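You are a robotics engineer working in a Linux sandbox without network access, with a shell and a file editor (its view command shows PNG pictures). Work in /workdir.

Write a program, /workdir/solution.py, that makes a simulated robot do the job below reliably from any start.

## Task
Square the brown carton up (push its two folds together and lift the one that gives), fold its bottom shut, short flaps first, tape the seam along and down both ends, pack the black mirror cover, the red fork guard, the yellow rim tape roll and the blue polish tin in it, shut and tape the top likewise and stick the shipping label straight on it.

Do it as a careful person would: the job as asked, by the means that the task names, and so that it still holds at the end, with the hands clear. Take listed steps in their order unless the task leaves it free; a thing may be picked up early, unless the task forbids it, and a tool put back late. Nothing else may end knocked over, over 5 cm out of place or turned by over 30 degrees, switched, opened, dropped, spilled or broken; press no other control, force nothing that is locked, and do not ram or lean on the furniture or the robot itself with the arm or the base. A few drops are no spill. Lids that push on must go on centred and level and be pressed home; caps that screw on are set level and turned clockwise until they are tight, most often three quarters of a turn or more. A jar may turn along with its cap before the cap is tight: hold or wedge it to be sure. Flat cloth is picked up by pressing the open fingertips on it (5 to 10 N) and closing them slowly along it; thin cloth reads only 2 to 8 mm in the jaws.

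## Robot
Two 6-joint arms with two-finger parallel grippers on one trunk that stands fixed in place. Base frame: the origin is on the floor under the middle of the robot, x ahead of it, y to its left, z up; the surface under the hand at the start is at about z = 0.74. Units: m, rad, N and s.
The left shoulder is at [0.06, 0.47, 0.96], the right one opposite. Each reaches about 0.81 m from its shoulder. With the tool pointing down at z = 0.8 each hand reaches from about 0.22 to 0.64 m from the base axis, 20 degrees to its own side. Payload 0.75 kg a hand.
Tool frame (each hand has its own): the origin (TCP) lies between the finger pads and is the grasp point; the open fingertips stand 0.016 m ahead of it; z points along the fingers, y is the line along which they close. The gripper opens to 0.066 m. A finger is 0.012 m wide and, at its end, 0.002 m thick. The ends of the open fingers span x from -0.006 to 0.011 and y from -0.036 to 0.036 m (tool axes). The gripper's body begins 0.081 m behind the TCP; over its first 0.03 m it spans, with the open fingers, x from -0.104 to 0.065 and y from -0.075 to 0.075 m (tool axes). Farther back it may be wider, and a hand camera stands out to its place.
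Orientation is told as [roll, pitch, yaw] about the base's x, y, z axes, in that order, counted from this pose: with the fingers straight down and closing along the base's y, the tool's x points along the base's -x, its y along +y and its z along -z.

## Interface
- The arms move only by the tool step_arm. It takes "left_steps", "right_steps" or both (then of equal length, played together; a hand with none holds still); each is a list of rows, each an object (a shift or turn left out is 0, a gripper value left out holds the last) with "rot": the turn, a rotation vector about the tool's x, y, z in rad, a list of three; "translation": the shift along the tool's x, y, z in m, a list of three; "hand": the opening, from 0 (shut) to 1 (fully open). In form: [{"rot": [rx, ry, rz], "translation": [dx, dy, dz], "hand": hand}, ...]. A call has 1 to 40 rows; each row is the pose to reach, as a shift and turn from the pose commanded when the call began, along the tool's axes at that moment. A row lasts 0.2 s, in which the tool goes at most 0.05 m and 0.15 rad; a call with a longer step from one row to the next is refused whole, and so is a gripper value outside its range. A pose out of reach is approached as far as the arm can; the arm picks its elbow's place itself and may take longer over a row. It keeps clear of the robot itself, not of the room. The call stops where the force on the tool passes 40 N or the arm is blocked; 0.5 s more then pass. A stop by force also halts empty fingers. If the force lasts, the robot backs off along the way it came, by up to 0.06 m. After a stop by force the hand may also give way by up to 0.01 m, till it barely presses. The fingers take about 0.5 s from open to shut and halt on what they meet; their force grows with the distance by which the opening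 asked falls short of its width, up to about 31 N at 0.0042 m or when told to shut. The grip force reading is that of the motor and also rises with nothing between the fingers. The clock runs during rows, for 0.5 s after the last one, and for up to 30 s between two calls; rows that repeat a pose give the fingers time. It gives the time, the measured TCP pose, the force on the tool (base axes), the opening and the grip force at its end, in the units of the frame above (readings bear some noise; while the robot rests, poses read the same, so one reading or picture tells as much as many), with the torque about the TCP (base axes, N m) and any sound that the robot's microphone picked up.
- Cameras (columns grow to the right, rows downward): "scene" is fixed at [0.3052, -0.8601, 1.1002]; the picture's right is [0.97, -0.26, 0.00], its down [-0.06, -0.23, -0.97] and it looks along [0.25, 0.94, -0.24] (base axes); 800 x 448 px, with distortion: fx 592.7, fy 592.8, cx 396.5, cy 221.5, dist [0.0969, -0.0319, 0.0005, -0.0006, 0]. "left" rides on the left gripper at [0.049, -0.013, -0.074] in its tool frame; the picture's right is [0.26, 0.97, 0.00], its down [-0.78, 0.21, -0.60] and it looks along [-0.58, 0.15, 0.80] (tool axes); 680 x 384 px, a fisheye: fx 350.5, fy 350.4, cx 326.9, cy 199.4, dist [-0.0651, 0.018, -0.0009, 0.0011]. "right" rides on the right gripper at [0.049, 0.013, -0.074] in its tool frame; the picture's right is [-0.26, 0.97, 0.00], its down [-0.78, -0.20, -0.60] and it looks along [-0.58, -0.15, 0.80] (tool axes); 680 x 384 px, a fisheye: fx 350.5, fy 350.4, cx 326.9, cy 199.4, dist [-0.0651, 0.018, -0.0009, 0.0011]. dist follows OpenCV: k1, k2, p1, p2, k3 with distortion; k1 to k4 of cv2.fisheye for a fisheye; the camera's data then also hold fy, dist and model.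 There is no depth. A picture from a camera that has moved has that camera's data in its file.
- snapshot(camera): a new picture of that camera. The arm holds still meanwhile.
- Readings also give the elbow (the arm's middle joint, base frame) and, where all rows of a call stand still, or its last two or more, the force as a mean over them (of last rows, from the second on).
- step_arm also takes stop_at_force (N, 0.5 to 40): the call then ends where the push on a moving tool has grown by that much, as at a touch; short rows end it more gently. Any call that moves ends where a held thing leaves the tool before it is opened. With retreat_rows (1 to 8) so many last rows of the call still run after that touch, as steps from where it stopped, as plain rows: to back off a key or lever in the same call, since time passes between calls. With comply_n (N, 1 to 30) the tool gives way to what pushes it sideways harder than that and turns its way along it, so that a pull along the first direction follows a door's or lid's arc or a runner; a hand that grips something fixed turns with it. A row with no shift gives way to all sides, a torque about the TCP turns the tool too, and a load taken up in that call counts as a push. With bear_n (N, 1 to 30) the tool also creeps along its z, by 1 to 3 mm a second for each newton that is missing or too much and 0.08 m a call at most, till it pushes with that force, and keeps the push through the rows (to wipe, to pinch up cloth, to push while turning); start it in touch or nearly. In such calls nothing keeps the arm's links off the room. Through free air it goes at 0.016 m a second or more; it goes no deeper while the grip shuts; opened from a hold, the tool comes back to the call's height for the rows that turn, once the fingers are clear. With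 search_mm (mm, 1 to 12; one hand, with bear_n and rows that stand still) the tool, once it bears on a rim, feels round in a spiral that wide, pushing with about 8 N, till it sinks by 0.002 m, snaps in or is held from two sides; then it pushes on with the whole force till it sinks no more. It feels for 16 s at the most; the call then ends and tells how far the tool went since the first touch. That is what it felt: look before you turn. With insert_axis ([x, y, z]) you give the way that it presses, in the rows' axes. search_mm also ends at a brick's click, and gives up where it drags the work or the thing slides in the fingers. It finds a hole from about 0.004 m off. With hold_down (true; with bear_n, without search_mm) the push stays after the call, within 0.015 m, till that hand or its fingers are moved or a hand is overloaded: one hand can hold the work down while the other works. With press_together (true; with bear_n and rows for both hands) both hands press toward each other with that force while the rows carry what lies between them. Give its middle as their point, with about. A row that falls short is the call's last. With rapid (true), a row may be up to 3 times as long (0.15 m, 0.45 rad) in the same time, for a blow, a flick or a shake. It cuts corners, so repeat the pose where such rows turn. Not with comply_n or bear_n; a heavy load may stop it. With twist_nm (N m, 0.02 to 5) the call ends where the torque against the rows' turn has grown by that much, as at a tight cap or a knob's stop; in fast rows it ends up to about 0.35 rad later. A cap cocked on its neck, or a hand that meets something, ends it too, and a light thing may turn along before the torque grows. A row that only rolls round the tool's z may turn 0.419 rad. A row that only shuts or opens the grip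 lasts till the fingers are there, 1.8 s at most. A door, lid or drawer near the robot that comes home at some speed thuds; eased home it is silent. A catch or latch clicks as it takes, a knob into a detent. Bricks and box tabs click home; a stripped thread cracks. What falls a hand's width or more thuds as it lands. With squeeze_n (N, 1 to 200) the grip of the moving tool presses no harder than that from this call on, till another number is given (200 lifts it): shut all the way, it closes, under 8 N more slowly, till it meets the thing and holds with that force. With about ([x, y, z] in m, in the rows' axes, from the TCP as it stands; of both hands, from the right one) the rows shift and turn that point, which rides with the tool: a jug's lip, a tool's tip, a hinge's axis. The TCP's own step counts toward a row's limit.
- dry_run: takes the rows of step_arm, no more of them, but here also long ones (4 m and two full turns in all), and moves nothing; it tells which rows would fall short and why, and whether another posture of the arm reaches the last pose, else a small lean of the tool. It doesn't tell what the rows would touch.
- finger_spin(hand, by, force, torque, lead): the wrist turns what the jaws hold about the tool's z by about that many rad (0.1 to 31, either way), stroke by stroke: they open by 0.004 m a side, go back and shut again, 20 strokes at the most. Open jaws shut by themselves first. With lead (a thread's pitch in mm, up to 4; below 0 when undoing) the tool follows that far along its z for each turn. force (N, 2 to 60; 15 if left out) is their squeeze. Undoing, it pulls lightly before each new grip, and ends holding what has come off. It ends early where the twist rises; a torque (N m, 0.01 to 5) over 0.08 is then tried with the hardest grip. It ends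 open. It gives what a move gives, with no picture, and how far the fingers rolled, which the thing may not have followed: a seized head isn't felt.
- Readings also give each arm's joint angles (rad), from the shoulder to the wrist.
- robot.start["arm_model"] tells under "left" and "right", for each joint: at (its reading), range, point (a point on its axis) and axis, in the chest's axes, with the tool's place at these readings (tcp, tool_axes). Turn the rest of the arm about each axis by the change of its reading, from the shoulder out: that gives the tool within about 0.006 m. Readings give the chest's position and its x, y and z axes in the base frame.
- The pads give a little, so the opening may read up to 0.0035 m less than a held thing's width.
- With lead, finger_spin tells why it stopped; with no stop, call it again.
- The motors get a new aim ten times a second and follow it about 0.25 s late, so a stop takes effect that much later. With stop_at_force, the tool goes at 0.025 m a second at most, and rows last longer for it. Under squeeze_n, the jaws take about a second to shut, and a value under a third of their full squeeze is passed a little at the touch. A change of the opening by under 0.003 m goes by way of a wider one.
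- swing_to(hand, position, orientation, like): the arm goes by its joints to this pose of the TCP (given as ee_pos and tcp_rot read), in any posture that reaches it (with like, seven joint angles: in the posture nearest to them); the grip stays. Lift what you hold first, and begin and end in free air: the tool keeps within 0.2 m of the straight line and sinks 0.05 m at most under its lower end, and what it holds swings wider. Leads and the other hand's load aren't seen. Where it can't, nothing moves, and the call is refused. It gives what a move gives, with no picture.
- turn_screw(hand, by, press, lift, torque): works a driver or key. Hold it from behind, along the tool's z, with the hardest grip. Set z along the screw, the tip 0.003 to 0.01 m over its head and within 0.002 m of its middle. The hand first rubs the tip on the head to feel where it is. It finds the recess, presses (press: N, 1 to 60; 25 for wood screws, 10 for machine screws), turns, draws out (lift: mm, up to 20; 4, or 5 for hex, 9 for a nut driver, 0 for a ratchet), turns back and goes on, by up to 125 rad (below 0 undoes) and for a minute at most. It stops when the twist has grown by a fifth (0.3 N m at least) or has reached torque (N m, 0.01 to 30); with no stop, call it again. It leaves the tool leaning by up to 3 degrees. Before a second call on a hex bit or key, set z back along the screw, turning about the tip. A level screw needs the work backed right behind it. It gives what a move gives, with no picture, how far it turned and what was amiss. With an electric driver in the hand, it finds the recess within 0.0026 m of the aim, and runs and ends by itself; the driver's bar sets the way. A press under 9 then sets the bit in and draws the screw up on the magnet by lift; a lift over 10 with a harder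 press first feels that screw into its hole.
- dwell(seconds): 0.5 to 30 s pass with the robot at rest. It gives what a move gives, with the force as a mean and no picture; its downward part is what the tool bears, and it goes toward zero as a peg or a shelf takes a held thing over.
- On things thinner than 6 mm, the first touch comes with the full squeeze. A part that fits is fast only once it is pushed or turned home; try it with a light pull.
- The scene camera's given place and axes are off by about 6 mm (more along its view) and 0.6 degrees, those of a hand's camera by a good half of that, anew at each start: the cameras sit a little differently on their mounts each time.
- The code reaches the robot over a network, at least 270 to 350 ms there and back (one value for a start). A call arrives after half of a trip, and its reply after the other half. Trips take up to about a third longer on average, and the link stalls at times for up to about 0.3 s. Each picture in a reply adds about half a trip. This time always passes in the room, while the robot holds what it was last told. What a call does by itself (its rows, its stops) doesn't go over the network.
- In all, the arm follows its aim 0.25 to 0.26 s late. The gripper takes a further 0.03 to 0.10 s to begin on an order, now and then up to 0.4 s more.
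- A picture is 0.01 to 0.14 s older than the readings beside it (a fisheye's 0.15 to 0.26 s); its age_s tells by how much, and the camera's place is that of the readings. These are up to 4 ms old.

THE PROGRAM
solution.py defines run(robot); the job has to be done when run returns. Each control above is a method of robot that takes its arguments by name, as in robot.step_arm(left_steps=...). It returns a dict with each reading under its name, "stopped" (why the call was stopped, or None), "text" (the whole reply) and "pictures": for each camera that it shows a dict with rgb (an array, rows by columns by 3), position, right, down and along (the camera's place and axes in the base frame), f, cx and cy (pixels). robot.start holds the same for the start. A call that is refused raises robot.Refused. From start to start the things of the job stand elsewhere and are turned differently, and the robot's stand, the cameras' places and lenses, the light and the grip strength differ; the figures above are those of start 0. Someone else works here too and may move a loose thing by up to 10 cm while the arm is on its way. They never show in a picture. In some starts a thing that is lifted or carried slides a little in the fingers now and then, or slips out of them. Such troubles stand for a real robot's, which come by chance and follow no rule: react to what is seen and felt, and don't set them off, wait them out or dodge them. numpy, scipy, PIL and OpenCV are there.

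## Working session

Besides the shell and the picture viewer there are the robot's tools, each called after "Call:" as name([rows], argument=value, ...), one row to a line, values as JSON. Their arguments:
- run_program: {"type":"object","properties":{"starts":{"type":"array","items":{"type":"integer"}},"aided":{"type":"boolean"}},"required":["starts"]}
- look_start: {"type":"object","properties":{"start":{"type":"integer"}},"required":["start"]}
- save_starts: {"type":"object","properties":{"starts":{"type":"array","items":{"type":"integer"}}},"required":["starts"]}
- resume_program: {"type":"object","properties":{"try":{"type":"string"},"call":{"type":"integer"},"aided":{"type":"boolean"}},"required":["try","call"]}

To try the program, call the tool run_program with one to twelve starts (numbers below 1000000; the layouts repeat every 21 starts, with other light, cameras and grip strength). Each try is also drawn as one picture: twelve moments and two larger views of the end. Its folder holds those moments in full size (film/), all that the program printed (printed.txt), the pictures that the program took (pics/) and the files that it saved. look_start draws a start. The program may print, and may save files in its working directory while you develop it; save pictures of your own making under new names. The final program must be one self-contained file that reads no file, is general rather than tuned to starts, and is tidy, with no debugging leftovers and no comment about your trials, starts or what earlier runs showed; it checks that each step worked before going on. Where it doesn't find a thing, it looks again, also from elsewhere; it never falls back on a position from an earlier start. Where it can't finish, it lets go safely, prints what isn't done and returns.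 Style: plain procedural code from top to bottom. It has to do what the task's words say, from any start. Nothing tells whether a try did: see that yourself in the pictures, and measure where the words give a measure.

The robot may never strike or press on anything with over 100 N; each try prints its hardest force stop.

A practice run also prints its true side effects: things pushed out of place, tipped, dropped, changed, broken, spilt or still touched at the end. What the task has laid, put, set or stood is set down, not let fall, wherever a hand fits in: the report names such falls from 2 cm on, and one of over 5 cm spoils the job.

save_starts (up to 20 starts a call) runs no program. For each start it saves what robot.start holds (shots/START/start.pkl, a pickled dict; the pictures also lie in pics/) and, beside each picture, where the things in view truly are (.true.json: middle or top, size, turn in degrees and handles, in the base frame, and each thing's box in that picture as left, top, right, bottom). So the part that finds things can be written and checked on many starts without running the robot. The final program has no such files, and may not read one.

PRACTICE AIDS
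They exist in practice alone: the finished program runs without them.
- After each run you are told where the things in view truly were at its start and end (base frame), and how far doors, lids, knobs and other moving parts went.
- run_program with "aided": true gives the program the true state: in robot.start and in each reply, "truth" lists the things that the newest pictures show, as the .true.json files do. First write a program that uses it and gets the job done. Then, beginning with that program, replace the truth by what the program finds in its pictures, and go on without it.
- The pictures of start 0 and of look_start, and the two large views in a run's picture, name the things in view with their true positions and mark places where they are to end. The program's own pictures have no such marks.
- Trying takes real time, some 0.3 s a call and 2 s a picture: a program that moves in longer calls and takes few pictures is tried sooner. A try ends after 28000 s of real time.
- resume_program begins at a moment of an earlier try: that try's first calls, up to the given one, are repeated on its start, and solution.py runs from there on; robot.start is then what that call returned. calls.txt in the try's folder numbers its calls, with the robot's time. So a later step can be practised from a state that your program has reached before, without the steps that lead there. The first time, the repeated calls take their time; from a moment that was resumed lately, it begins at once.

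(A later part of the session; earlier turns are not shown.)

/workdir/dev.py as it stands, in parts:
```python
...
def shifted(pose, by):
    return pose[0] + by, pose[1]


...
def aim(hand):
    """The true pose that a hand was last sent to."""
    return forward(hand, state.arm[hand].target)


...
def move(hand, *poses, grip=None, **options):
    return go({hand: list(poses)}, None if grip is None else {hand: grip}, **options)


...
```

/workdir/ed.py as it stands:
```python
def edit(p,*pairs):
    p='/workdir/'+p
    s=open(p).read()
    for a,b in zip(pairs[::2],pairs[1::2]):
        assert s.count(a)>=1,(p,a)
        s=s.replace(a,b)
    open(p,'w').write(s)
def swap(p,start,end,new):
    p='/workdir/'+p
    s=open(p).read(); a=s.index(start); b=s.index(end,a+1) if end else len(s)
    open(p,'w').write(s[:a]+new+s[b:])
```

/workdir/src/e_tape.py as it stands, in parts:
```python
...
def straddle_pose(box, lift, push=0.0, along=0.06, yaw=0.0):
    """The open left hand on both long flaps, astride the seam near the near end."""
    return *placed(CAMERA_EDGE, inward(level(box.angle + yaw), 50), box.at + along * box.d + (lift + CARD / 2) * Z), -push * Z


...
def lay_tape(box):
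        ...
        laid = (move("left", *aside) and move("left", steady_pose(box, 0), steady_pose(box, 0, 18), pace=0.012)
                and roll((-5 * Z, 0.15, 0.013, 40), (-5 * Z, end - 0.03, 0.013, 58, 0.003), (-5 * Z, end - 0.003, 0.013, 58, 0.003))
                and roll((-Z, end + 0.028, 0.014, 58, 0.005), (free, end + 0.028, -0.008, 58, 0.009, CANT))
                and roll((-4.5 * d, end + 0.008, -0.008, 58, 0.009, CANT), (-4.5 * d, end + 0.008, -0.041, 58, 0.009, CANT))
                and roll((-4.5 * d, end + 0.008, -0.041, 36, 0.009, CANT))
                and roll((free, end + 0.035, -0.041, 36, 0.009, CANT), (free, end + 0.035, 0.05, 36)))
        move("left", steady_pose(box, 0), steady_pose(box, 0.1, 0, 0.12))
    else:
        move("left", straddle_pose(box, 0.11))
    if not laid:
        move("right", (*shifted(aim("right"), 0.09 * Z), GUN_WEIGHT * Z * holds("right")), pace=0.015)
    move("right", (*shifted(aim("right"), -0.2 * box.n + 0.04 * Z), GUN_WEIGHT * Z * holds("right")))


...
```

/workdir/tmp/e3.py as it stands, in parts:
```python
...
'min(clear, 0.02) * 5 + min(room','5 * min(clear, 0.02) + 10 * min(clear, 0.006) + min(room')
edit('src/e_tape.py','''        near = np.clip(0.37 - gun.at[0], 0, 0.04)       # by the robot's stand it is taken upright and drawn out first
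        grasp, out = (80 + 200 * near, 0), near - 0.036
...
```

```bash
cd /workdir && cp -r src old/src_082 && python3 - <<'E'
from ed import edit
edit('src/e_tape.py', '''        move("left", straddle_pose(box, 0.11))
    if not laid:
        move("right", (*shifted(aim("right"), 0.09 * Z)''', '''        move("left", straddle_pose(box, 0.11))
    if not laid:
        move("right", (*shifted(aim("right"), 0.09 * Z)''')
E
cat src/b_vision.py src/c_find.py
```

```text
# ---------------------------------------------------------------- cameras

def nominal_mount(hand):
    s = SIDE[hand]
    along = unit(vec(-0.577, 0.153 * s, 0.802))
    right = unit(np.cross(np.cross(along, vec(0.256 * s, 0.9666, 0)), along))
    return vec(0.0487, -0.0128 * s, -0.0738), np.column_stack([right, np.cross(along, right), along])


def mount(hand, error):
    p, R = nominal_mount(hand)
    return p + error[:3], from_rotvec(error[3:]) @ R


def camera_pose(view, offset, mount_error):
    p, R = forward(view.hand, view.joints + offset)
    at, axes = mount(view.hand, mount_error)
    return p + R @ at, R @ axes


def look(hand):
    """A picture from a hand's camera, with its true pose and its colours relative to the table's green."""
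    picture = state.robot.snapshot(camera=hand)["pictures"][hand]
    at, axes = nominal_mount(hand)
    R = Rotation.from_matrix(np.column_stack([picture["right"], picture["down"], picture["along"]])).as_matrix() @ axes.T
    view = SimpleNamespace(hand=hand, lens=picture, joints=inverse(hand, (picture["position"] - R @ at, R), read_joints(hand)))
    view.pose = camera_pose(view, state.arm[hand].offset, state.arm[hand].mount)
    view.rgb = cv2.GaussianBlur(picture["rgb"].astype(np.float32), (0, 0), 0.8)
    logs = np.log(cv2.GaussianBlur(view.rgb, (0, 0), 0.9) + 4)
    tone = np.dstack([logs[..., 0] - logs[..., 1], logs[..., 2] - logs[..., 1], logs[..., 1]])
    if hand not in state.white:
        green = (tone[..., 0] < -0.1) & (tone[..., 1] < -0.04) & (view.rgb[..., 1] > 45)
        state.white[hand] = np.median(tone[green], axis=0)
    view.tone = tone - state.white[hand].astype(np.float32)
    return view


def hide_fingers(view, opening):
    """Blank out the hand's own fingers, the robot's stand and the dark corners of the picture."""
    at, axes = mount(view.hand, state.arm[view.hand].mount)
    hidden = np.ones(view.tone.shape[:2], np.uint8)
    cv2.circle(hidden, (round(view.lens["cx"]), round(view.lens["cy"])), 350, 0, -1)
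    if view.pose[0][2] > STAND_TOP + 0.03:
        rows, columns = np.mgrid[2:hidden.shape[0]:4, 2:hidden.shape[1]:4]
        stand = on_level(view, np.c_[columns.ravel(), rows.ravel()], STAND_TOP)[:, 0] < STAND_FRONT
        hidden |= np.kron(stand.reshape(rows.shape), np.ones((4, 4), np.uint8))
    for s in (1, -1):
        for t in np.arange(0, 0.07, 0.005):
            corners = [vec(x, s * (opening / 2 + y), 0.016 - k) for k in (t, t + 0.005)
                       for x in (-0.001 - 0.354 * k, 0.0094 + 0.158 * k) for y in (0, 0.002 + 0.554 * k)]
            cv2.fillConvexPoly(hidden, cv2.convexHull(project(view, np.array(corners), (at, axes)).astype(np.int32)), 1)
    view.tone[cv2.dilate(hidden, np.ones((9, 9))) > 0] = -9
    return view


def is_table(tone):
    return (np.hypot(tone[..., 0], tone[..., 1]) < 0.13) & (tone[..., 2] > -1.0)


def is_card(tone):
    return (tone[..., 0] > 0.37) & (tone[..., 0] < 0.66) & (tone[..., 1] < -0.05) & (tone[..., 1] > -0.4)


def is_carton(tone):
    """Card or tape."""
    return (tone[..., 0] > 0.37) & (tone[..., 0] < 1.0) & (tone[..., 1] < -0.03) & (tone[..., 1] > -1.2)


def project(view, points, pose=None):
    p, R = pose or view.pose
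    c, k = view.lens, view.lens["dist"]
    Q = (np.atleast_2d(points) - p) @ R
    r = np.hypot(Q[:, 0], Q[:, 1]) + 1e-12
    t = np.arctan2(r, Q[:, 2])
    t2 = np.minimum(t * t, 2.5)
    s = t * (1 + t2 * (k[0] + t2 * (k[1] + t2 * (k[2] + t2 * k[3])))) / r
    return np.column_stack([Q[:, 0] * s * c["f"] + c["cx"], Q[:, 1] * s * c["fy"] + c["cy"]])


def rays(view, pixels):
    c, k = view.lens, view.lens["dist"]
    pixels = np.atleast_2d(pixels)
    x, y = (pixels[:, 0] - c["cx"]) / c["f"], (pixels[:, 1] - c["cy"]) / c["fy"]
    t = d = np.hypot(x, y) + 1e-12
    for _ in range(10):
        t = d / (1 + t ** 2 * (k[0] + t ** 2 * (k[1] + t ** 2 * (k[2] + t ** 2 * k[3]))))
    return np.column_stack([x / d * np.sin(t), y / d * np.sin(t), np.cos(t)]) @ view.pose[1].T


def on_level(view, pixels, z):
    d = rays(view, pixels)
    return view.pose[0] + d * ((z - view.pose[0][2]) / np.minimum(d[:, 2], -1e-3))[:, None]


def sample(image, pixels, outside=0.0):
    """Picture values at an array of pixels (rows by columns by 2)."""
    pixels = pixels.astype(np.float32)
    return cv2.remap(image, pixels[..., 0], pixels[..., 1], cv2.INTER_LINEAR, borderValue=(outside,) * 3)


def dotted(lines, spacing=0.006):
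    """Points along lines (from, to, outward) with each point's direction and outward side."""
    parts = []
    for a, b, out in lines:
        n = max(3, int(np.linalg.norm(b - a) / spacing))
        parts.append((np.linspace(a, b, n), np.tile(unit(b - a), (n, 1)), np.tile(out, (n, 1))))
    return [np.concatenate(column) for column in zip(*parts)]


def find_edges(view, dots, reach, strength, pose=None):
    """Seek the edge across each dot, up to `reach` pixels away. Gives its pixel, its normal and whether it was found.

    strength(rgb, tone) scores each place of the profiles, which run outward in half pixels."""
    points, along, out = dots
    middle = project(view, points, pose)
    normal = (project(view, points + along * 1e-4, pose) - middle)[:, ::-1] * vec(1, -1)
    normal /= np.linalg.norm(normal, axis=1, keepdims=True) + 1e-12
    normal *= np.where(((project(view, points + out * 1e-4, pose) - middle) * normal).sum(1) < 0, -1, 1)[:, None]
    steps = np.arange(-reach - 8, reach + 8.1, 0.5)
    pixels = middle[:, None] + normal[:, None] * steps[None, :, None]
    score = strength(sample(view.rgb, pixels), sample(view.tone, pixels, -9.0))
    k, best = np.arange(len(points)), score[:, 16:-16].argmax(1) + 16
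    a, b, c = score[k, best - 1], score[k, best], score[k, best + 1]
    fine = np.where((a > 0) & (c > 0), np.clip((a - c) / np.minimum(2 * (a - 2 * b + c), -1e-6), -1, 1), 0)
    return middle + normal * (steps[best] + 0.5 * fine)[:, None], normal, b > 1


def misfit(view, points, edges, pose=None):
    pixels, normal, found = edges
    return ((project(view, points, pose) - pixels) * normal).sum(1) * found


def ahead(profiles, pixels):
    """The profiles' values so many pixels farther out."""
    return np.roll(profiles, -int(2 * pixels), axis=1)


def fall(profiles):
    return ahead(profiles, -1) - ahead(profiles, 1)


def card_on_table(rgb, tone):
    card, table = is_card(tone), is_table(tone)
    return fall(rgb[..., 0]) / 10 * (ahead(card, -3) & ahead(card, -5) & (ahead(table, 3) | ahead(table, 6)))


def finger_edge(rgb, tone):
    light = rgb.max(2)
    return -fall(light) / 8 * (ahead(tone[..., 2], -3) < -0.55)


# ---------------------------------------------------------------- calibration

def finger_dots():
    """Outline of the open fingertips, in the tool frame."""
    lines = []
    for s in (1, -1):
        back, a, b, pad = (vec(x, y * s, z) for x, y, z in ((0.014, 0.0487, -0.012), (0.0094, 0.0331, 0.016),
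                                                          (-0.001, 0.033, 0.016), (-0.0116, 0.0359, -0.014)))
        lines += [(0.8 * a + 0.2 * b, 0.2 * a + 0.8 * b, vec(0, -s, 1)), (0.9 * b + 0.1 * pad, pad, vec(-1, -s, 0)),
                  (0.9 * a + 0.1 * back, back, vec(1, 0, 0.5))]
    return dotted(lines, 0.0015)


def flat_dots(place):
    """Outline of the flat carton's upper face; place is (x, y, heading from its right fold to its left)."""
    lines = [(vec(-0.1795, -0.045, 0.0128), vec(-0.1795, 0.045, 0.0128), -X)]
    for s in (1, -1):
        lines += [(vec(0.173, 0.123 * s, 0.0075), vec(0.037, 0.123 * s, 0.012), Y * s),
                  (vec(0.023, 0.1266 * s, 0.0128), vec(-0.17, 0.1266 * s, 0.0128), Y * s),
                  (vec(0.1785, 0.055 * s, 0.0072), vec(0.1785, 0.118 * s, 0.0072), X),
                  (vec(-0.1756, 0.058 * s, 0.0128), vec(-0.1756, 0.12 * s, 0.0128), -X)]
    points, along, out = (a @ spin_z(np.radians(place[2])).T for a in dotted(lines))
    return points + vec(place[0], place[1], TABLE), along, out


def survey(views, test, z):
    """Maps of the table at height z, in which `test` holds and in which bare table shows in some view. Rows go along x."""
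    grid = np.dstack([*np.meshgrid(MAP_X, MAP_Y, indexing="ij"), np.full((len(MAP_X), len(MAP_Y)), z)])
    tones = np.array([sample(view.tone, project(view, grid.reshape(-1, 3)).reshape(*grid.shape[:2], 2), -9.0) for view in views])
    return test(tones).any(0), is_table(tones).any(0)


def rough_place(views, z, half, angles):
    """Where an oblong of card with these half sides lies at height z, to a centimetre or two, or None."""
    card, table = survey(views, is_carton, z)
    votes = np.where(table, -1, card).astype(np.float32)
    dx, dy = np.meshgrid(*[np.arange(-56, 57) * CELL] * 2, indexing="ij")
    best = (0.3, None)
    for angle in angles:
        a, b = level(angle)[:2]
        beyond = np.maximum(np.abs(dx * a + dy * b) - half[0], np.abs(dy * a - dx * b) - half[1])
        kernel = (beyond < 0) - 0.7 * ((beyond > 0) & (beyond < 0.03))
        score = cv2.filter2D(votes, -1, (kernel / (beyond < 0).sum()).astype(np.float32), borderType=cv2.BORDER_CONSTANT)
        i, j = np.unravel_index(score.argmax(), score.shape)
        if score[i, j] > best[0]:
            best = (score[i, j], vec(MAP_X[i], MAP_Y[j], angle))
    return best[1]


def facing(hand, R, target, distance):
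    """The tool pose with axes R whose camera looks at `target`, drawn toward the shoulder till it is in reach."""
    at, axes = nominal_mount(hand)
    pose = placed(at + axes[:, 2] * distance, R, target)
    home = vec(0.33, 0.33 * SIDE[hand], 1.0)
    for t in np.linspace(0, 1, 21):
        trial = pose[0] + (home - pose[0]) * t, R
        if joint_room(inverse(hand, trial)) > 0.1:
            break
    return trial


def mount_shift(views):
    """How the camera sits on its hand, from the fingertips' outline in the mean of the pictures."""
    mean = SimpleNamespace(lens=views[0].lens, rgb=np.mean([v.rgb for v in views], 0), tone=np.mean([v.tone for v in views], 0))
    dots, error = finger_dots(), np.zeros(6)
    for reach in (25, 14, 6, 3):
        edges = find_edges(mean, dots, reach, finger_edge, mount(views[0].hand, error))
        error = least_squares(lambda e: np.r_[misfit(mean, dots[0], edges, mount(views[0].hand, e)), e[:3] / 0.002, e[3:] / 0.003],
                              error, loss="soft_l1").x
    return error, lambda e: misfit(mean, dots[0], edges, mount(views[0].hand, e))


def fit_arms(views, place):
    """Learn joint offsets and camera mounts from pictures of the flat carton. Gives its place, or None where a picture does not fit."""
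    fingers = {hand: mount_shift([v for v in views if v.hand == hand]) for hand in SIDE}
    part = {"left": slice(3, 15), "right": slice(15, 27)}
    spread = np.r_[np.radians([0.6, 0.6, 0.6, 2.5, 1.5, 3.0]), [0.004] * 3, [0.006] * 3]
    x = np.r_[place, np.zeros(6), fingers["left"][0], np.zeros(6), fingers["right"][0]]

    def pose(view, x):
        return camera_pose(view, x[part[view.hand]][:6], x[part[view.hand]][6:])

    def errors(x):
        points = flat_dots(x[:3])[0]
        return np.concatenate([misfit(v, points, e, pose(v, x)) * 0.5 for v, e in zip(views, edges)]
                              + [np.r_[fingers[hand][1](x[part[hand]][6:]), x[part[hand]] / spread] for hand in SIDE])

    for reach in (45, 25, 12, 5, 3):
        dots = flat_dots(x[:3])
        edges = [find_edges(v, dots, reach, card_on_table, pose(v, x)) for v in views]
        x = least_squares(errors, x, loss="soft_l1", f_scale=max(1.0, reach / 10), max_nfev=8,
                          x_scale=np.r_[0.01, 0.01, 1, spread, spread]).x
    dots = flat_dots(x[:3])
    for view in views:
        found = find_edges(view, dots, 20, card_on_table, pose(view, x))
        if (np.abs(misfit(view, dots[0], found, pose(view, x)))[found[2]] < 2.5).sum() < 0.6 * max(found[2].sum(), 20):
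            return None
    for hand, arm in state.arm.items():
        arm.target = arm.target + x[part[hand]][:6] - arm.offset
        arm.offset, arm.mount = x[part[hand]][:6], x[part[hand]][6:]
    return x[:3]


def overview():
    """Pictures of the whole table from above."""
    views = []
    for y, yaw in ((0.36, 0), (0.2, -35)):
        go({hand: [(vec(0.38, y * s, 1.06), turn(Z, yaw * s) @ turn(Y, 25) @ DOWN)] for hand, s in SIDE.items()}, rest=1)
        views += [look(hand) for hand in SIDE]
    return views


def calibrate():
    """Learn the arms' true joint angles and camera mounts from the flat carton, and keep the pictures. Gives the carton's place."""
    for hand in SIDE:
        swing(hand, (vec(0.33, 0.36 * SIDE[hand], 1.06), DOWN))
    for _ in range(3):
        wide = overview()
        place = rough_place(wide, TABLE + 0.01, (0.179, 0.125), range(30, 151, 3))
        if place is None:
            continue
        views = []
        for hand, s in SIDE.items():
            move("right" if hand == "left" else "left", (vec(0.3, -0.42 * s, 1.04), DOWN))
            for lean, pitch, roll in ((55, 0, -20), (50, -15, -90), (20, 15, -80), (5, 20, 0), (30, 0, 50), (60, 10, 60)):
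                R = turn(X, -lean * s) @ turn(Y, pitch) @ DOWN @ turn(Z, roll * s)
                pose = facing(hand, R, vec(place[0], place[1], TABLE), 0.33)
                move(hand, (np.maximum(pose[0], vec(0.24, -1, 0.89)), R), rest=1)
                views.append(look(hand))
        move("right", (vec(0.3, -0.42, 1.04), DOWN))
        place = fit_arms(views, place)
        if place is not None:
            for view in wide + views:
                view.pose = camera_pose(view, state.arm[view.hand].offset, state.arm[view.hand].mount)
            state.views = [hide_fingers(view, OPENING) for view in wide + views]
            return place
    raise Trouble("the flat carton was not found")


# ---------------------------------------------------------------- shapes in pictures

def block(middle, a, b, c):
    """Corners of a block with the half edges a, b and c."""
    return middle + np.array(list(product((1, -1), repeat=3))) @ np.array([a, b, c])


def drum(middle, radius, half):
    """Points on the rims of a cylinder that stands along z."""
    return middle + np.array([radius * level(a) + s * half * Z for a in range(0, 360, 20) for s in (1, -1)])


def outline(view, solids):
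    """Dots on the outline of some convex solids, as (weights of their corners, direction, outward side)."""
    corners = np.concatenate(solids)
    seen = (corners - view.pose[0]) @ view.pose[1]
    flat = (seen[:, :2] / np.maximum(seen[:, 2:], 0.02)).astype(np.float32)
    ends = np.cumsum([len(solid) for solid in solids])
    hulls = [end - len(solid) + cv2.convexHull(flat[end - len(solid):end], returnPoints=False).ravel() for solid, end in zip(solids, ends)]
    dots, pick = [], np.eye(len(corners))
    for hull in hulls:
        for i, j in zip(hull, np.roll(hull, -1)):
            length, out = np.linalg.norm(corners[j] - corners[i]), unit((flat[j] - flat[i])[::-1] * vec(1, -1))
< truncated lines 316-344 >
...ide = sample(view.tone, np.array([middle - step, middle + step]), -9.0)
        good += (test(inside) & ~test(outside) & (outside[:, 2] > HIDDEN)).sum()
        over_table = on_level(view, middle + step, TABLE)[:, 0] > NEAR_EDGE      # the floor may have the colour of card
        bad += (test(outside) & over_table | ~test(inside) & (inside[:, 2] > -0.7)).sum()
        dots += len(points)
    return good / max(good + bad, 0.3 * dots)


def softened(errors):
    """Errors whose squares grow only in proportion when they are large."""
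    return errors / (1 + errors ** 2) ** 0.25


def fit_shape(views, shape, start, spread, test):
    """The numbers x, near `start`, for which the solids shape(x) match the pictures, or None."""
    def errors(x):
        corners = np.concatenate(shape(x))
        return np.concatenate([misfit(v, dots[0] @ corners, e) for v, dots, e in zip(views, outlines, edges)])

    x, spread = np.array(start, float), np.array(spread, float)
    for reach in (36, 20, 10, 5, 3):
        outlines = [outline(v, shape(x)) for v in views]
        edges = [find_edges(v, (dots[0] @ np.concatenate(shape(x)), *dots[1:]), reach, rim_of(test)) for v, dots in zip(views, outlines)]
        x = least_squares(lambda x: np.r_[softened(errors(x) / 2), 3 * (x - start) / spread], x, x_scale=spread, max_nfev=8).x
    return x if agreement(views, shape(x), test) > 0.68 else None


def patches(view, test, z):
    """Each patch of a colour that shows whole, laid on the level z: its middle, the way it is longest, its length and its width."""
    mask = cv2.morphologyEx(test(view.tone).astype(np.uint8), cv2.MORPH_OPEN, np.ones((3, 3)))
    mask = cv2.morphologyEx(mask, cv2.MORPH_CLOSE, np.ones((5, 5)))
    unseen = cv2.dilate((view.tone[..., 2] <= HIDDEN).astype(np.uint8), np.ones((5, 5)), borderValue=1)
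    found = []
    for contour in cv2.findContours(mask, cv2.RETR_EXTERNAL, cv2.CHAIN_APPROX_NONE)[0]:
        pixels = contour[:, 0]
        if len(pixels) > 40 and unseen[pixels[:, 1], pixels[:, 0]].mean() < 0.06:
            points = on_level(view, pixels, z)
            (x, y), sides, angle = cv2.minAreaRect(points[:, :2].astype(np.float32))
            found.append(SimpleNamespace(at=vec(x, y, z), along=level(angle + 90 * (sides[1] > sides[0])), length=max(sides), width=min(sides),
                                         points=points))
    return [patch for patch in found if 0.18 < patch.at[0] < 0.85 and abs(patch.at[1]) < 0.68]


def share_of(test, view, patch, scale):
    """The share of a patch's outline, scaled about its middle, where the picture shows a colour; not a number where little of it is in view."""
    tone = sample(view.tone, project(view, patch.at + scale * (patch.points - patch.at))[None], -9.0)[0]
    seen = tone[:, 2] > HIDDEN
    return test(tone[seen]).mean() if seen.sum() > 10 else np.nan


# ---------------------------------------------------------------- the carton

def standing_shape(x, rim):
    """Solids of the standing carton; x holds its place, heading and skew, then the near, far, left and right flaps' angles."""
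    at, d, n = vec(x[0], x[1], rim), level(x[2]), level(x[2] - 90 + x[3])
    down = Z * (TABLE - rim) / 2
    solids = [np.vstack([block(at + down, d * LONG, n * (SHORT + CARD), down), block(at + down, d * (LONG + CARD), n * SHORT, down)])]
    for angle, out, hinge, side in zip(x[4:], (d, -d, n, -n), (LONG, LONG, SHORT, SHORT), (n * 0.0715, n * 0.0715, d * 0.102, d * 0.102)):
        up = leaning(Z, -out, angle)
        middle = at + out * (hinge + CARD / 2) + up * FLAP / 2 - Z * CARD * (hinge == LONG)
        solids.append(block(middle, up * FLAP / 2, side, leaning(out, Z, angle) * CARD / 2))
    return solids


def lying_shape(x):
    """The carton lying on a long wall; x holds the place that it had when flat and how far its walls are raised."""
    u = level(x[2])
    left, rise = vec(x[0], x[1], TABLE) + 0.179 * u, 0.148 * leaning(-u, Z, x[3])
    edge = np.array([left, left - 0.21 * u, left - 0.21 * u + rise, left + rise])
    edge = np.vstack([edge, edge + 0.007 * Z])
    return [np.vstack([edge + s * 0.125 * np.cross(u, Z) for s in (1, -1)])]


def carton_at(x, y, angle, rim, flaps, skew=0.0):
    """The standing carton: the middle of its rim, the ways to its near end and to its left side, and its flaps' angles."""
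    top = rim + FLAP * np.cos(np.radians(min(np.abs(flaps).min(), 90)))
    return SimpleNamespace(at=vec(x, y, rim), d=level(angle), n=level(angle - 90), angle=angle, skew=skew, flaps=np.array(flaps, float), top=top)


def numbers(box):
    return np.r_[box.at[:2], box.angle, box.skew, box.flaps]


def fit_standing(views, box):
    """The carton as the pictures show it, near where `box` says, or None."""
    spread = np.r_[0.06, 0.06, 25, 15, np.where(np.abs(box.flaps) < 5, 2, 15)]
    x = fit_shape(views, lambda x: standing_shape(x, box.at[2]), numbers(box), spread, is_carton)
    return None if x is None else carton_at(*x[:3], box.at[2], x[4:], x[3])


def see(hand):
    return hide_fingers(look(hand), width(hand))


def sight(hand, target, azimuth, elevation, distance):
    """A pose within reach from which the hand's camera looks at `target`, as nearly as may be in the given way."""
    at, axes = nominal_mount(hand)
    home = heading(target - vec(0.06, 0.47 * SIDE[hand], 0))
    poses = []
    for drawn, lowered, roll in product((0, 0.5, 1), (0, 12, 24), (0, 30, -30, 60, -60, 90, -90, 130, -130, 180)):
        ahead_of = level(azimuth + drawn * wrap(home - azimuth))
        along = leaning(ahead_of, -Z, elevation - lowered)
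        R = turn(along, roll) @ tool_axes(along, -ahead_of) @ tool_axes(axes[:, 2], X).T
        pose = placed(at, R, target - distance * along)
        poses.append((min(room(hand, [pose])[0] - 0.12, 5 * headroom(pose) - 0.05), pose))
        if poses[-1][0] > 0:
            break
    return max(poses, key=lambda scored: scored[0])[1]


def look_at(target, azimuths, elevation, distance):
    """Pictures of a place, one from each hand named in `azimuths`, with the fingers open."""
    for hand, azimuth in azimuths.items():
        travel(hand, sight(hand, target, azimuth, elevation, distance))
    go({hand: [aim(hand)] for hand in azimuths}, dict.fromkeys(azimuths, 1), rest=2)
    return [see(hand) for hand in azimuths]


def find_standing(box):
    """Look at the standing carton, which should be about as `box` says, though its flaps may not. Gives it as it is, or None."""
    state.box, at = box, box.at
    others = [[short, short, left, right] for short in (88, 40) for left, right in ((45, 45), (0, 0), (-35, -35), (45, -10), (-10, 45))]
    for attempt, (azimuth, distance) in enumerate(((65, 0.38), (40, 0.42), (90, 0.42))):
        views = look_at(vec(*at[:2], box.at[2] - 0.02), {"left": -azimuth, "right": azimuth}, 48, distance)
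        found = fit_standing(views, box)
        if not found:
            rough = rough_place(views, TABLE + 0.05, (LONG + 0.01, SHORT + 0.01), box.angle + np.arange(-60, 61, 4))
            at = at if rough is None else rough
            found = rough is not None and fit_standing(views, carton_at(*rough, box.at[2], box.flaps, box.skew))
        if not found and attempt and box.flaps.any():
            guesses = [carton_at(*box.at[:2], box.angle, box.at[2], flaps, box.skew) for flaps in others]
            guesses.sort(key=lambda guess: -agreement(views, standing_shape(numbers(guess), box.at[2]), is_carton))
            found = next(filter(None, (fit_standing(views, guess) for guess in guesses[:3])), None)
        if found:
            state.box = found
            return found
    return None


def refind(box, flaps=None):
    found = find_standing(box if flaps is None else carton_at(*box.at[:2], box.angle, box.at[2], flaps))
    if not found:
        raise Trouble("the carton does not stand as it should")
    return found


def fit_lying(views, place):
    return fit_shape(views, lying_shape, place, [0.06, 0.06, 25, 12], is_carton)


def find_lying(place):
    """Look for the carton lying on a long wall, about at `place`. Gives its place and how far its walls are raised, or None."""
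    at = place
    for azimuth in (65, 30, 90):
        views = look_at(vec(*at[:2], TABLE), {"left": -azimuth, "right": azimuth}, 52, 0.42)
        for raised in (2, 25, 55, 90):
            half = LONG + SHORT * level(raised)[0]
            rough = rough_place(views, TABLE + 0.005 + SHORT * level(raised)[1], (half, 0.125), range(30, 151, 3))
            if rough is not None:
                at = rough
                found = fit_lying(views, np.r_[rough[:2] + (half - 0.179) * level(rough[2])[:2], rough[2], raised])
                if found is not None:
                    return np.r_[found[:3], found[3] if found[3] > 6 else 2]
    return None


def free_table(place):
    """A map of how far each spot of the table is from the nearest thing, the flat carton at `place` apart."""
    dx, dy = np.meshgrid(MAP_X - place[0], MAP_Y - place[1], indexing="ij")
    a, b = level(place[2])[:2]
    under = (np.abs(dx * a + dy * b) < 0.195) & (np.abs(dy * a - dx * b) < 0.14)
    free = cv2.morphologyEx((survey(state.views, is_carton, TABLE)[1] | under).astype(np.uint8), cv2.MORPH_CLOSE, np.ones((3, 3)))
    return CELL * (cv2.distanceTransform(free, cv2.DIST_L2, 5) - cv2.distanceTransform(1 - free, cv2.DIST_L2, 5))


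def roomiest(free, places, corners, enough):
    """Of some places (x, y, heading), best first, the one that leaves an outline the most room, up to `enough`."""
    edge = np.concatenate([np.linspace(a, b, 16) for a, b in zip(corners, np.roll(corners, 1, axis=0))])

    def score(place):
        x, y = (edge @ turn(Z, place[2]).T)[:, :2].T + np.array(place)[:2, None]
        spare = free[np.searchsorted(MAP_X, x - CELL / 2), np.searchsorted(MAP_Y, y - CELL / 2)].min()
        return min(spare, enough) - 0.2 * np.linalg.norm(np.subtract(place, places[0]) * vec(1, 1, 0.002))
    return max(places, key=score)


# ---------------------------------------------------------------- the other things

def is_black(tone):
    tint = np.hypot(tone[..., 0] - 0.28, tone[..., 1] - 0.15)
    return (tone[..., 2] < np.where(tint < 0.19, -0.4, -1.15)) & (tint < 0.5) & (tone[..., 2] > HIDDEN)


def is_jet(tone):
    """Black without the brown of card in deep shade."""
    return is_black(tone) & (tone[..., 1] > 0.03)


def is_red(tone):
    return (tone[..., 0] > 1.1) & (tone[..., 1] > -0.1)


def is_reddish(tone):
    """Red, though it may glare."""
    return (tone[..., 0] > 0.5) & (tone[..., 1] > 0.02)


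def is_yellow(tone):
    return (tone[..., 0] > 0.25) & (tone[..., 0] < 0.6) & (tone[..., 1] < -0.55) & (tone[..., 2] > HIDDEN)


def is_blue(tone):
    return (tone[..., 0] < 0.1) & (tone[..., 1] > 0.55)


def is_white(tone):
    return (np.hypot(tone[..., 0] - 0.25, tone[..., 1] - 0.14) < 0.15) & (tone[..., 2] > 0.05)


def is_tape(tone):
    return (tone[..., 0] > 0.52) & (tone[..., 0] < 1.1) & (tone[..., 1] < -0.28)


def spot(view, test, z, length, breadth, allowed=lambda view, patch: patch.at[1] > -0.48):
    """The patch of this colour that has about this length and breadth, or None."""
    fitting = [p for p in patches(view, test, z) if -0.015 < p.length - length < 0.025 and -0.018 < p.width - breadth < 0.03 and allowed(view, p)]
    return min(fitting, key=lambda p: abs(p.length - length) + abs(p.width - breadth), default=None)


def on_table(view, patch):
    """Whether a patch has bare table round it, on the left arm's side."""
    return patch.at[1] > -0.12 and share_of(is_table, view, patch, 1.5) > 0.45


def spot_gun(view):
    """The tape gun lying on its plate, by the red hub of its roll and its red handle, or else as it may have fallen, or None."""
    hub = spot(view, is_red, 0.794, 0.066, 0.066)
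    handles = [p for p in patches(view, is_reddish, 0.769) if 0.11 < p.length < 0.16 and p.width < 0.05]
    for handle in handles if hub else ():
        angle = heading(hub.at - handle.at) - heading(GUN_ROLL - GUN_HANDLE)
        if abs(np.linalg.norm((hub.at - handle.at)[:2]) - np.linalg.norm(GUN_ROLL - GUN_HANDLE)) < 0.012 and abs(wrap(heading(handle.along) - angle, 180)) < 10:
            return SimpleNamespace(at=vec(*hub.at[:2], 0.769) - turn(Z, angle) @ GUN_ROLL, angle=angle, handle=handle, upturned=False)
    return spot_upturned_gun(view) or spot_standing_gun(view)


def spot_upturned_gun(view):
    """A gun that has fallen on its hub, by its handle and the part of its hub that shows beside its plate, or None."""
    red = patches(view, is_reddish, 0.765)
    for handle, hub, s in product(red, red, (1, -1)):
        angle = heading(s * handle.along)
        apart = turn(Z, -angle) @ (hub.at - handle.at) - vec(0.138, -0.043, 0)
        if 0.095 < handle.length < 0.14 and handle.width < 0.05 and 0.05 < hub.length < 0.08 and hub.width < 0.035 and np.linalg.norm(apart) < 0.022:
            return SimpleNamespace(at=handle.at - turn(Z, angle) @ (GUN_HANDLE - 0.008 * X) + 0.002 * Z, angle=angle, handle=handle, upturned=True)
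    return None


def spot_standing_gun(view):
    """The roll of a gun that has fallen and stands on it, by the tape from there to its nose and the red handle behind, or None."""
    def tape_with_glare(tone):
        return cv2.morphologyEx(is_tape(tone).astype(np.uint8), cv2.MORPH_CLOSE, np.ones((31, 31)))

    for tape, s in product(patches(view, tape_with_glare, 0.825), (1, -1)):
        nose = s * tape.along
        behind = SimpleNamespace(at=tape.at - (tape.length / 2 + 0.03) * nose, points=tape.points - (tape.length / 2 + 0.03) * nose)
        if 0.12 < tape.length < 0.22 and 0.035 < tape.width < 0.075 and share_of(is_reddish, view, behind, 0.15) > 0.5:
            return SimpleNamespace(at=tape.at - (tape.length / 2 - 0.05) * nose, angle=heading(nose), handle=None)
    return None


def seek(hand, what, spotter, places, distance):
    """Find a thing and measure it from close above: first where it was last seen, then from above each of some places."""
    def from_above(target, far, elevation=80):
        state.views += look_at(target, {hand: heading(target - vec(0.06, 0.47 * SIDE[hand], 0))}, elevation, far)
        return spotter(state.views[-1])

    for place in [None] + places:
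        known = from_above(vec(*place, TABLE), 0.38) if place else next(filter(None, map(spotter, state.views[::-1])), None)
        far = distance
        for elevation in (80, 80, 68, 88) if known else ():
            thing = from_above(known.at, far, elevation)
            if thing and np.linalg.norm((thing.at - known.at)[:2]) < 0.03:
                return thing
            known, far = (thing, distance) if thing else (known, min(far + 0.07, 0.42))
    raise Trouble(f"the {what} was not found")


def still_there(view, patch):
    """Whether no bare table shows where a patch was."""
    return share_of(lambda tone: is_table(tone) & (tone[..., 2] > -0.65), view, patch, 0.7) < 0.12
```

```bash
cd /workdir && cat src/d_steps.py
```

```text
# ---------------------------------------------------------------- squaring the carton

def press_pose(s, place, lift, push=0.0):
    """A shut hand on the left or right half of the flat carton, leaning toward its shoulder where that is far."""
    point = vec(place[0], place[1], TABLE + 2 * CARD + lift) + s * 0.11 * level(place[2])
    return *placed(CAMERA_EDGE, inward(level(place[2] + 90 - 25 * s), np.interp(point[0], [0.36, 0.52], [88, 70])), point), -push * Z


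def slide_flat(place, goal):
    """Slide the flat carton under the fingertips to where both hands have room at its folds. Gives its place, or None."""
    for _ in range(3):
        if place is None or place[3] > 10 or (np.abs(place[:3] - goal) < (0.02, 0.02, 7)).all():
            break
        travel_both(press_pose, (place, 0.1), (place, 0), (goal, 0))
        both(press_pose, (place, 0.06), grip=dict.fromkeys(SIDE, 0))
        if both(press_pose, (place, 0.01), (place, 0, 6), pace=0.012):
            both(press_pose, *[(place[:3] + t * (goal - place[:3]), 0, 6) for t in (0.25, 0.5, 0.75, 1)], pace=0.008, rest=2)
        go({hand: [shifted(aim(hand), z * Z) for z in (0.01, 0.08)] for hand in SIDE}, pace=0.015)
        place = find_lying(goal)
    return place


def grip_line(place):
    """The place of the lying carton, moved to where the hands take it: a little nearer than the middle of its folds."""
    return place - INSET * np.r_[level(place[2] - 90)[:2], 0, 0]


def fold_pose(s, place, angle, push, lift=0.0, gap=0.0, trim=0.0):
    """A hand against the lying carton's left or right fold, when its walls are raised by `angle`; `trim` raises the right hand alone."""
    u = level(place[2])
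    foot = vec(place[0], place[1], TABLE) + u * (0.15 * np.cos(np.radians(angle)) + 0.01 * np.sin(np.radians(angle)) - 0.174)
    left = foot + 0.21 * u + Z * np.interp(angle, [15, 30], [0.004, 0.007])
    right = foot + 0.15 * leaning(-u, Z, angle) + (0.0015 + trim) * Z
    force = s * push * unit(right - left)
    if s > 0:
        force = force - Z * np.interp(angle, [2, 10, 30], [2, 1, 0]) * (lift == 0)
        return *placed(BACK_EDGE, inward(u, np.interp(angle, [20, 70], [67, 48])), left + lift * Z + gap * u / 10), force
    return *placed(BACK_EDGE, inward(-u, np.interp(angle, [20, 40], [73, 76])), right + lift * Z - gap * u), force


def give():
    """By how much the two hands have come nearer to each other than they were sent, as when they push on nothing."""
    return np.linalg.norm(aim("left")[0] - aim("right")[0]) - np.linalg.norm(where("left")[0] - where("right")[0])


def diagonal(angle):
    """How far apart the two folds are when the walls are raised by `angle`."""
    return 2 * np.linalg.norm(LONG * X + SHORT * level(angle))


def corner_pose(s, middle, line, angle, tipped, slope, push, gap=0.0):
    """A hand at one of the two folds, the carton held between them along `line` and tipped about that."""
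    out = s * level(line)
    R = inward(out, slope, turn(level(line), tipped) @ -Z)
    return *placed(BACK_EDGE, R, middle + out * (diagonal(angle) / 2 - 0.003 + gap)), -out * push


def slant(angle):
    """By how much the line through the two folds is turned from the long walls."""
    return heading(LONG * X + SHORT * level(angle))


def reach_folds(place):
    """Hold both hands just above the folds of the lying carton. Gives its place as they see it, or None."""
    for _ in range(4):
        if place is None:
            break
        line, angle = grip_line(place), place[3]
        if np.linalg.norm(aim("left")[0] - fold_pose(1, line, angle, 0, 0.04)[0]) > 0.04:
            travel_both(fold_pose, (line, angle, 0, 0.12, 0.015), (line, angle, 0), (line, max(angle, 30), 0))
        both(fold_pose, (line, angle, 0, 0.04, 0.015), grip=dict.fromkeys(SIDE, 0.75), rest=1)
        checked = fit_lying([see(hand) for hand in SIDE], place)
        if checked is not None and (np.abs(checked - place)[:2] < (0.009, 0.006)).all():
            return place
        place = find_lying(place)
    return None


def push_folds(place, lower):
    """Push the folds together and raise the right one, its fingers `lower` than usual.

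    Gives 0 where the carton is open between the hands, 1 where the fingers rode over the fold and -1 where it stayed flat."""
    line, angle, trim = grip_line(place), place[3], -lower
    went = both(fold_pose, (line, angle, 0, 0.02, 0.015), (line, angle, 0, 0, 0.015, trim + 0.001), pace=0.008)
    for stage in ((0, 0, 0.007), (2, 0, 0), (6, 0, 0)):
        went = went and both(fold_pose, (line, angle, *stage, trim), pace=0.008)
        trim -= 0.8 * np.clip(where("right")[0][2] - fold_pose(-1, line, angle, *stage, -lower)[0][2], -0.001, 0.004)
    hardest = min(16, *[firmest(hand, fold_pose(s, line, angle, 1)) for hand, s in SIDE.items()])
    raising = [(line, a, min(hardest, 4 / np.sin(np.radians(a))), 0, 0, trim) for a in (4, 8, 12, 15, 20, 30) if a > angle]
    went = went and both(fold_pose, *raising, (line, max(angle, 30), min(hardest - 2, 8)), pace=0.012, rest=1)
    missed = 1 if went and give() > 0.013 else 0 if went and give() > -0.009 else -1
    if missed < 0 and went:
        both(fold_pose, (line, 15, 6), (line, angle, 4), pace=0.012)
    if missed:
        go({hand: [shifted(aim(hand), 0.02 * s * level(place[2]) + 0.04 * Z)] for hand, s in SIDE.items()}, pace=0.012)
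    return missed


def stand_up(place, stand):
    """Lift the carton between its two folds, tip it, stand it on its top flaps and let it spring back. Tells whether the hands got through."""
    angle = max(place[3], 50)
    lifted = vec(*grip_line(place)[:2], TABLE + 0.08)
    high, low = (vec(stand[0], stand[1], TABLE + z + INSET) for z in (0.207, 0.128))
    tipping = [(high, stand[2], angle + a / 3, a, 35 - a / 6, 6 - a / 90) for a in range(0, 91, 15)]
    went = (both(corner_pose, (lifted, place[2], angle - 10, 0, 55, 7), pace=0.012)
            and both(corner_pose, *tipping, (low + 0.03 * Z, stand[2], angle + 40, 90, 20, 5), pace=0.015)
            and both(corner_pose, (low, stand[2], angle + 52, 90, 20, 4), pace=0.008, rest=8)
            and both(corner_pose, (low, stand[2], 55, 90, 20, 0), pace=0.008))
    go({hand: [shifted(aim(hand), s * 0.04 * level(stand[2]) + 0.03 * Z)] for hand, s in SIDE.items()}, pace=0.015)
    return went


def fork_pose(s, box, angle, push, gap=0.0):
    """A half open hand astride one of the standing carton's two folds, these pushed together till they are opened by `angle`."""
    line = box.angle + 180 + slant(90 + box.skew)
    out = s * level(line - slant(angle) + angle / 2)
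    inside = 0.0165 / np.tan(np.radians(angle / 2)) - CARD / np.sin(np.radians(angle / 2))
    fold = box.at - 0.05 * Z + s * level(line) * (diagonal(angle) / 2 + gap)
    return *placed(BACK_EDGE, inward(out, 30), fold - inside * out), -s * level(line) * push


def overbend(box, bend):
    """Push the standing carton's folds together past square, so that it springs back to square."""
    now = 90 + box.skew
    stages = [(box, angle, 4) for angle in np.linspace(now + 5, bend, 5)]
    travel_both(fork_pose, (box, now, 0, 0.07), *stages)
    both(fork_pose, (box, now, 0, 0.035), grip=dict.fromkeys(SIDE, 0.5))
    if both(fork_pose, (box, now, 0), *stages, pace=0.008):
        state.robot.dwell(seconds=15)
    both(fork_pose, (box, 110, 1), (box, 85, 0), (box, 85, 0, 0.02), pace=0.008)
    both(fork_pose, (box, 85, 0, 0.07))
    return refind(carton_at(*box.at[:2], box.angle + slant(now) - slant(95), UPTURNED, box.flaps, 5))


def square_up(place, flat, stand):
    """Square the carton up and stand it on its top flaps. Gives it as it stands."""
    place, box, lower = np.r_[place, 2], None, 0.0005
    for _ in range(6):
        place = reach_folds(slide_flat(place, flat))
        if place is None:
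            break
        missed = push_folds(place, lower)
        if not missed and stand_up(place, stand):
            box = find_standing(carton_at(stand[0], stand[1], stand[2] - slant(72) + 180, UPTURNED, [0] * 4, -18))
        if box:
            break
        state.box, lower = None, np.clip(lower + 0.0013 * missed, -0.002, 0.0035)
        place = find_lying(place)
    if not box:
        raise Trouble("the carton could not be opened and stood up")
    for bend in (129, 133, 133):
        box = overbend(box, bend)
        if -4 < box.skew < 16:
            return box
    raise Trouble("the carton does not stay square")


# ---------------------------------------------------------------- flaps

def pinch_pose(s, box, angle, lift=0.0):
    """A hand astride the left or right long flap, which leans out by `angle`."""
    out = s * box.n
    up = leaning(Z, out, angle)
    return box.at + out * SHORT + s * 0.04 * box.d + CARD / 2 * leaning(out, -Z, angle) + (0.0545 + lift) * up, tool_axes(-up, box.d)


def on_way_to(box, site, share):
    at = box.at[:2] + share * (site[:2] - box.at[:2])
    return carton_at(*at, box.angle + share * wrap(site[2] - box.angle), box.at[2], box.flaps)


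def turn_to(box, site):
    """Turn the empty carton to the site's heading, by its standing left flap."""
    for _ in range(3):
        if abs(wrap(site[2] - box.angle)) < 12:
            return box
        way = [pinch_pose(1, on_way_to(box, site, share), 0, 0.002) for share in np.linspace(0, 1, 5)]
        park("right")
        travel("left", pinch_pose(1, box, 0, 0.06), *way)
        move("left", pinch_pose(1, box, 0), grip=1, pace=0.02)
        set_grip("left", 0)
        move("left", *way, shifted(way[-1], -0.002 * Z), pace=0.012)
        set_grip("left", 1)
        move("left", shifted(way[-1], 0.06 * Z))
        box = refind(on_way_to(box, site, 1))
    raise Trouble("the carton could not be turned")


def splay(box, site):
    """Pinch both long flaps, bring the carton to the site and bend them out of the way."""
    for _ in range(3):
        def held(s, lift):
            return pinch_pose(s, box, np.clip(-box.flaps[2 + (s < 0)], -12, 45), lift)

        there = on_way_to(box, site, 1)
        for hand, s in SIDE.items():
            travel(hand, held(s, 0.06), held(s, 0), pinch_pose(s, there, 70))
        both(held, (0.05,), grip=dict.fromkeys(SIDE, 1), rest=1)
        both(held, (0,), pace=0.02)
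        go({hand: [aim(hand)] for hand in SIDE}, dict.fromkeys(SIDE, 0), rest=3)
        both(pinch_pose, *[(there, angle) for angle in range(10, 71, 15) if angle > -box.flaps[2:].max()], (there, 70), pace=0.012, rest=15)
        both(pinch_pose, (there, 55), (there, 40), pace=0.012)
        both(pinch_pose, (there, 40), grip=dict.fromkeys(SIDE, 0.6), rest=2)
        both(pinch_pose, (there, 40, 0.06))
        box = refind(there, [*box.flaps[:2], -38, -38])
        if box.flaps[2:].max() < -25 and np.linalg.norm(box.at[:2] - site[:2]) < 0.015:
            return box
    raise Trouble("the long flaps do not stay open")


def flap_pose(hinge, out, angle, radius, slope, push):
    """A shut hand on the outside of a flap that is folded in by `angle`."""
    face = leaning(out, Z, angle)
    edge = CAMERA_EDGE if angle > slope else BACK_EDGE
    point = hinge + (radius + CAMERA_EDGE[0] - edge[0]) * leaning(Z, -out, angle) + CARD * face
    return *placed(edge, inward(out, slope), point), -push * face


def short_flap_pose(s, box, angle, press, lift=0.0):
    """The left hand on the near short flap, from its end; the right hand on the far one, from the side."""
    out, push = s * box.d, press * np.interp(angle, [0, 25], [1, 3])
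    hinge = box.at + out * LONG + 0.02 * box.n + (lift - CARD) * Z
    if s > 0:
        return flap_pose(hinge, out, angle, 0.048, np.interp(angle, [0, 115, 140], [45, 50, 63]), push)
    R = turn(np.cross(Z, out), np.interp(angle, [0, 90, 140], [24, 12, 0])) @ inward(-box.n, np.interp(angle, [0, 75], [50, 65]))
    point = hinge + np.interp(angle, [45, 90], [0.06, 0.054]) * leaning(Z, -out, angle) + CARD * leaning(out, Z, angle)
    return *placed(CAMERA_EDGE + 0.002 * np.sign(R[:, 1] @ -out) * Y, R, point), -push * leaning(out, Z, angle)


def long_flap_pose(s, box, angle, press, lift=0.0):
    """A shut hand on a long flap. While that leans out, the hand stands steep against its edge, so as not to lift the carton."""
    out = s * box.n
    hinge = box.at + out * SHORT + lift * Z
    if angle >= 0:
        return flap_pose(hinge, out, angle, np.interp(angle, [0, 90], [0.04, 0.046]), np.interp(angle, [0, 25], [67, 45]), 4.5 * press)
    return flap_pose(hinge - FLAP * np.sin(np.radians(angle)) * out + angle / 3000 * Z, out, 0, 0.04, 67, press * np.interp(angle, [-40, 0], [1, 4]))


def fold_short_flaps(box):
    """Press the short flaps well past level and hold them there, so that they stay down. Tells whether they went."""
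    stages = [(box, angle, 1) for angle in (*range(0, 90, 15), *np.linspace(90, 143, 5))]
    go({hand: [aim(hand)] for hand in SIDE}, dict.fromkeys(SIDE, 0), rest=2)
    travel_both(short_flap_pose, (box, -17, 0, 0.05), *stages)
    went = both(short_flap_pose, (box, -15, 0), *stages, pace=0.01, rest=1) and max(map(lag, SIDE)) < 0.012
    if went:
        state.robot.dwell(seconds=30)
    both(short_flap_pose, *[(box, angle, 0) for angle in range(130, 59, -14)], (box, 60, 0, 0.06), pace=0.012)
    return went


def fold_long_flaps(box):
    """Press the long flaps flat over the short ones and hold them there. Tells whether they went."""
    stages = [(box, angle, 1) for angle in (-40, -20, *range(0, 91, 15))]
    go({hand: [aim(hand)] for hand in SIDE}, dict.fromkeys(SIDE, 0), rest=2)
    travel_both(long_flap_pose, (box, -70, 0, 0.06), *stages)
    both(long_flap_pose, (box, -70, 0))
    went = both(long_flap_pose, *stages[:5], pace=0.01, rest=1) and max(map(lag, SIDE)) < 0.015
    went = went and both(long_flap_pose, *stages[5:], pace=0.008, rest=1) and max(where(hand)[0][2] - aim(hand)[0][2] for hand in SIDE) < 0.008
    if went:
        state.robot.dwell(seconds=30)
        both(long_flap_pose, *[(box, angle, 0) for angle in (75, 60, 45)], pace=0.01)
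    both(long_flap_pose, (box, 25, 0), (box, 20, 0, 0.06), pace=0.015)
    return went


def fold_flaps(box, site):
    """Fold the short flaps and then the long ones, which stay up a little till they are taped."""
    for _ in range(3):
        if fold_short_flaps(box):
            box = refind(box, [88, 88, *box.flaps[2:]])
            if fold_long_flaps(box):
                box = refind(box, [88, 88, 52, 52])
                if box.flaps[2:].min() > 35:
                    return box
        box = splay(refind(box), site)
    raise Trouble("the flaps do not fold")


# ---------------------------------------------------------------- turning the carton over

def hug_pose(s, middle, n, turned, push, gap=0.0):
    """A hand against the middle of a long wall. The left one turns the carton, the right one is the pivot."""
    turned *= s > 0
    slope = 40 - 0.4 * turned
    R = inward(s * n, slope, turn(n, -turned) @ -Z) @ ROLLED
    edge = TIP + (CAMERA_EDGE - TIP) * np.clip(slope / 10, -1, 1)
    return *placed(edge, R, middle + s * n * (SHORT + CARD + gap)), -s * n * push + 0.4 * Z * (middle[2] > 0.9)


def turn_over(box, site):
    """Turn the carton from its top flaps onto its taped bottom."""
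    held, n = box.at - 0.0625 * Z, level(site[2] - 90)
    high, low = vec(site[0] + 0.012, site[1] + 0.025, 0.94), vec(site[0], site[1], UPRIGHT - 0.037)
    stages = [(held + 0.09 * Z, box.n, 0, 0, 0.07), (held, box.n, 0, 0, 0.02), (held, box.n, 0, 6)]
    stages += [(high, n, turned, 6) for turned in range(0, 181, 15)] + [(low + 0.02 * Z, n, 180, 6), (low, n, 180, 6)]
    travel_both(hug_pose, *stages)
    both(hug_pose, stages[1], grip={"left": 1, "right": 0})
    both(hug_pose, stages[2], pace=0.008)
    both(hug_pose, stages[3], pace=0.015)
    both(hug_pose, *stages[4:-2])
    both(hug_pose, *stages[-2:], pace=0.01, rest=1)
    both(hug_pose, (low, n, 180, 0, 0.02), (low + 0.14 * Z, n, 180, 0, 0.06), pace=0.015)
    return refind(carton_at(*site, UPRIGHT, [0] * 4))
```

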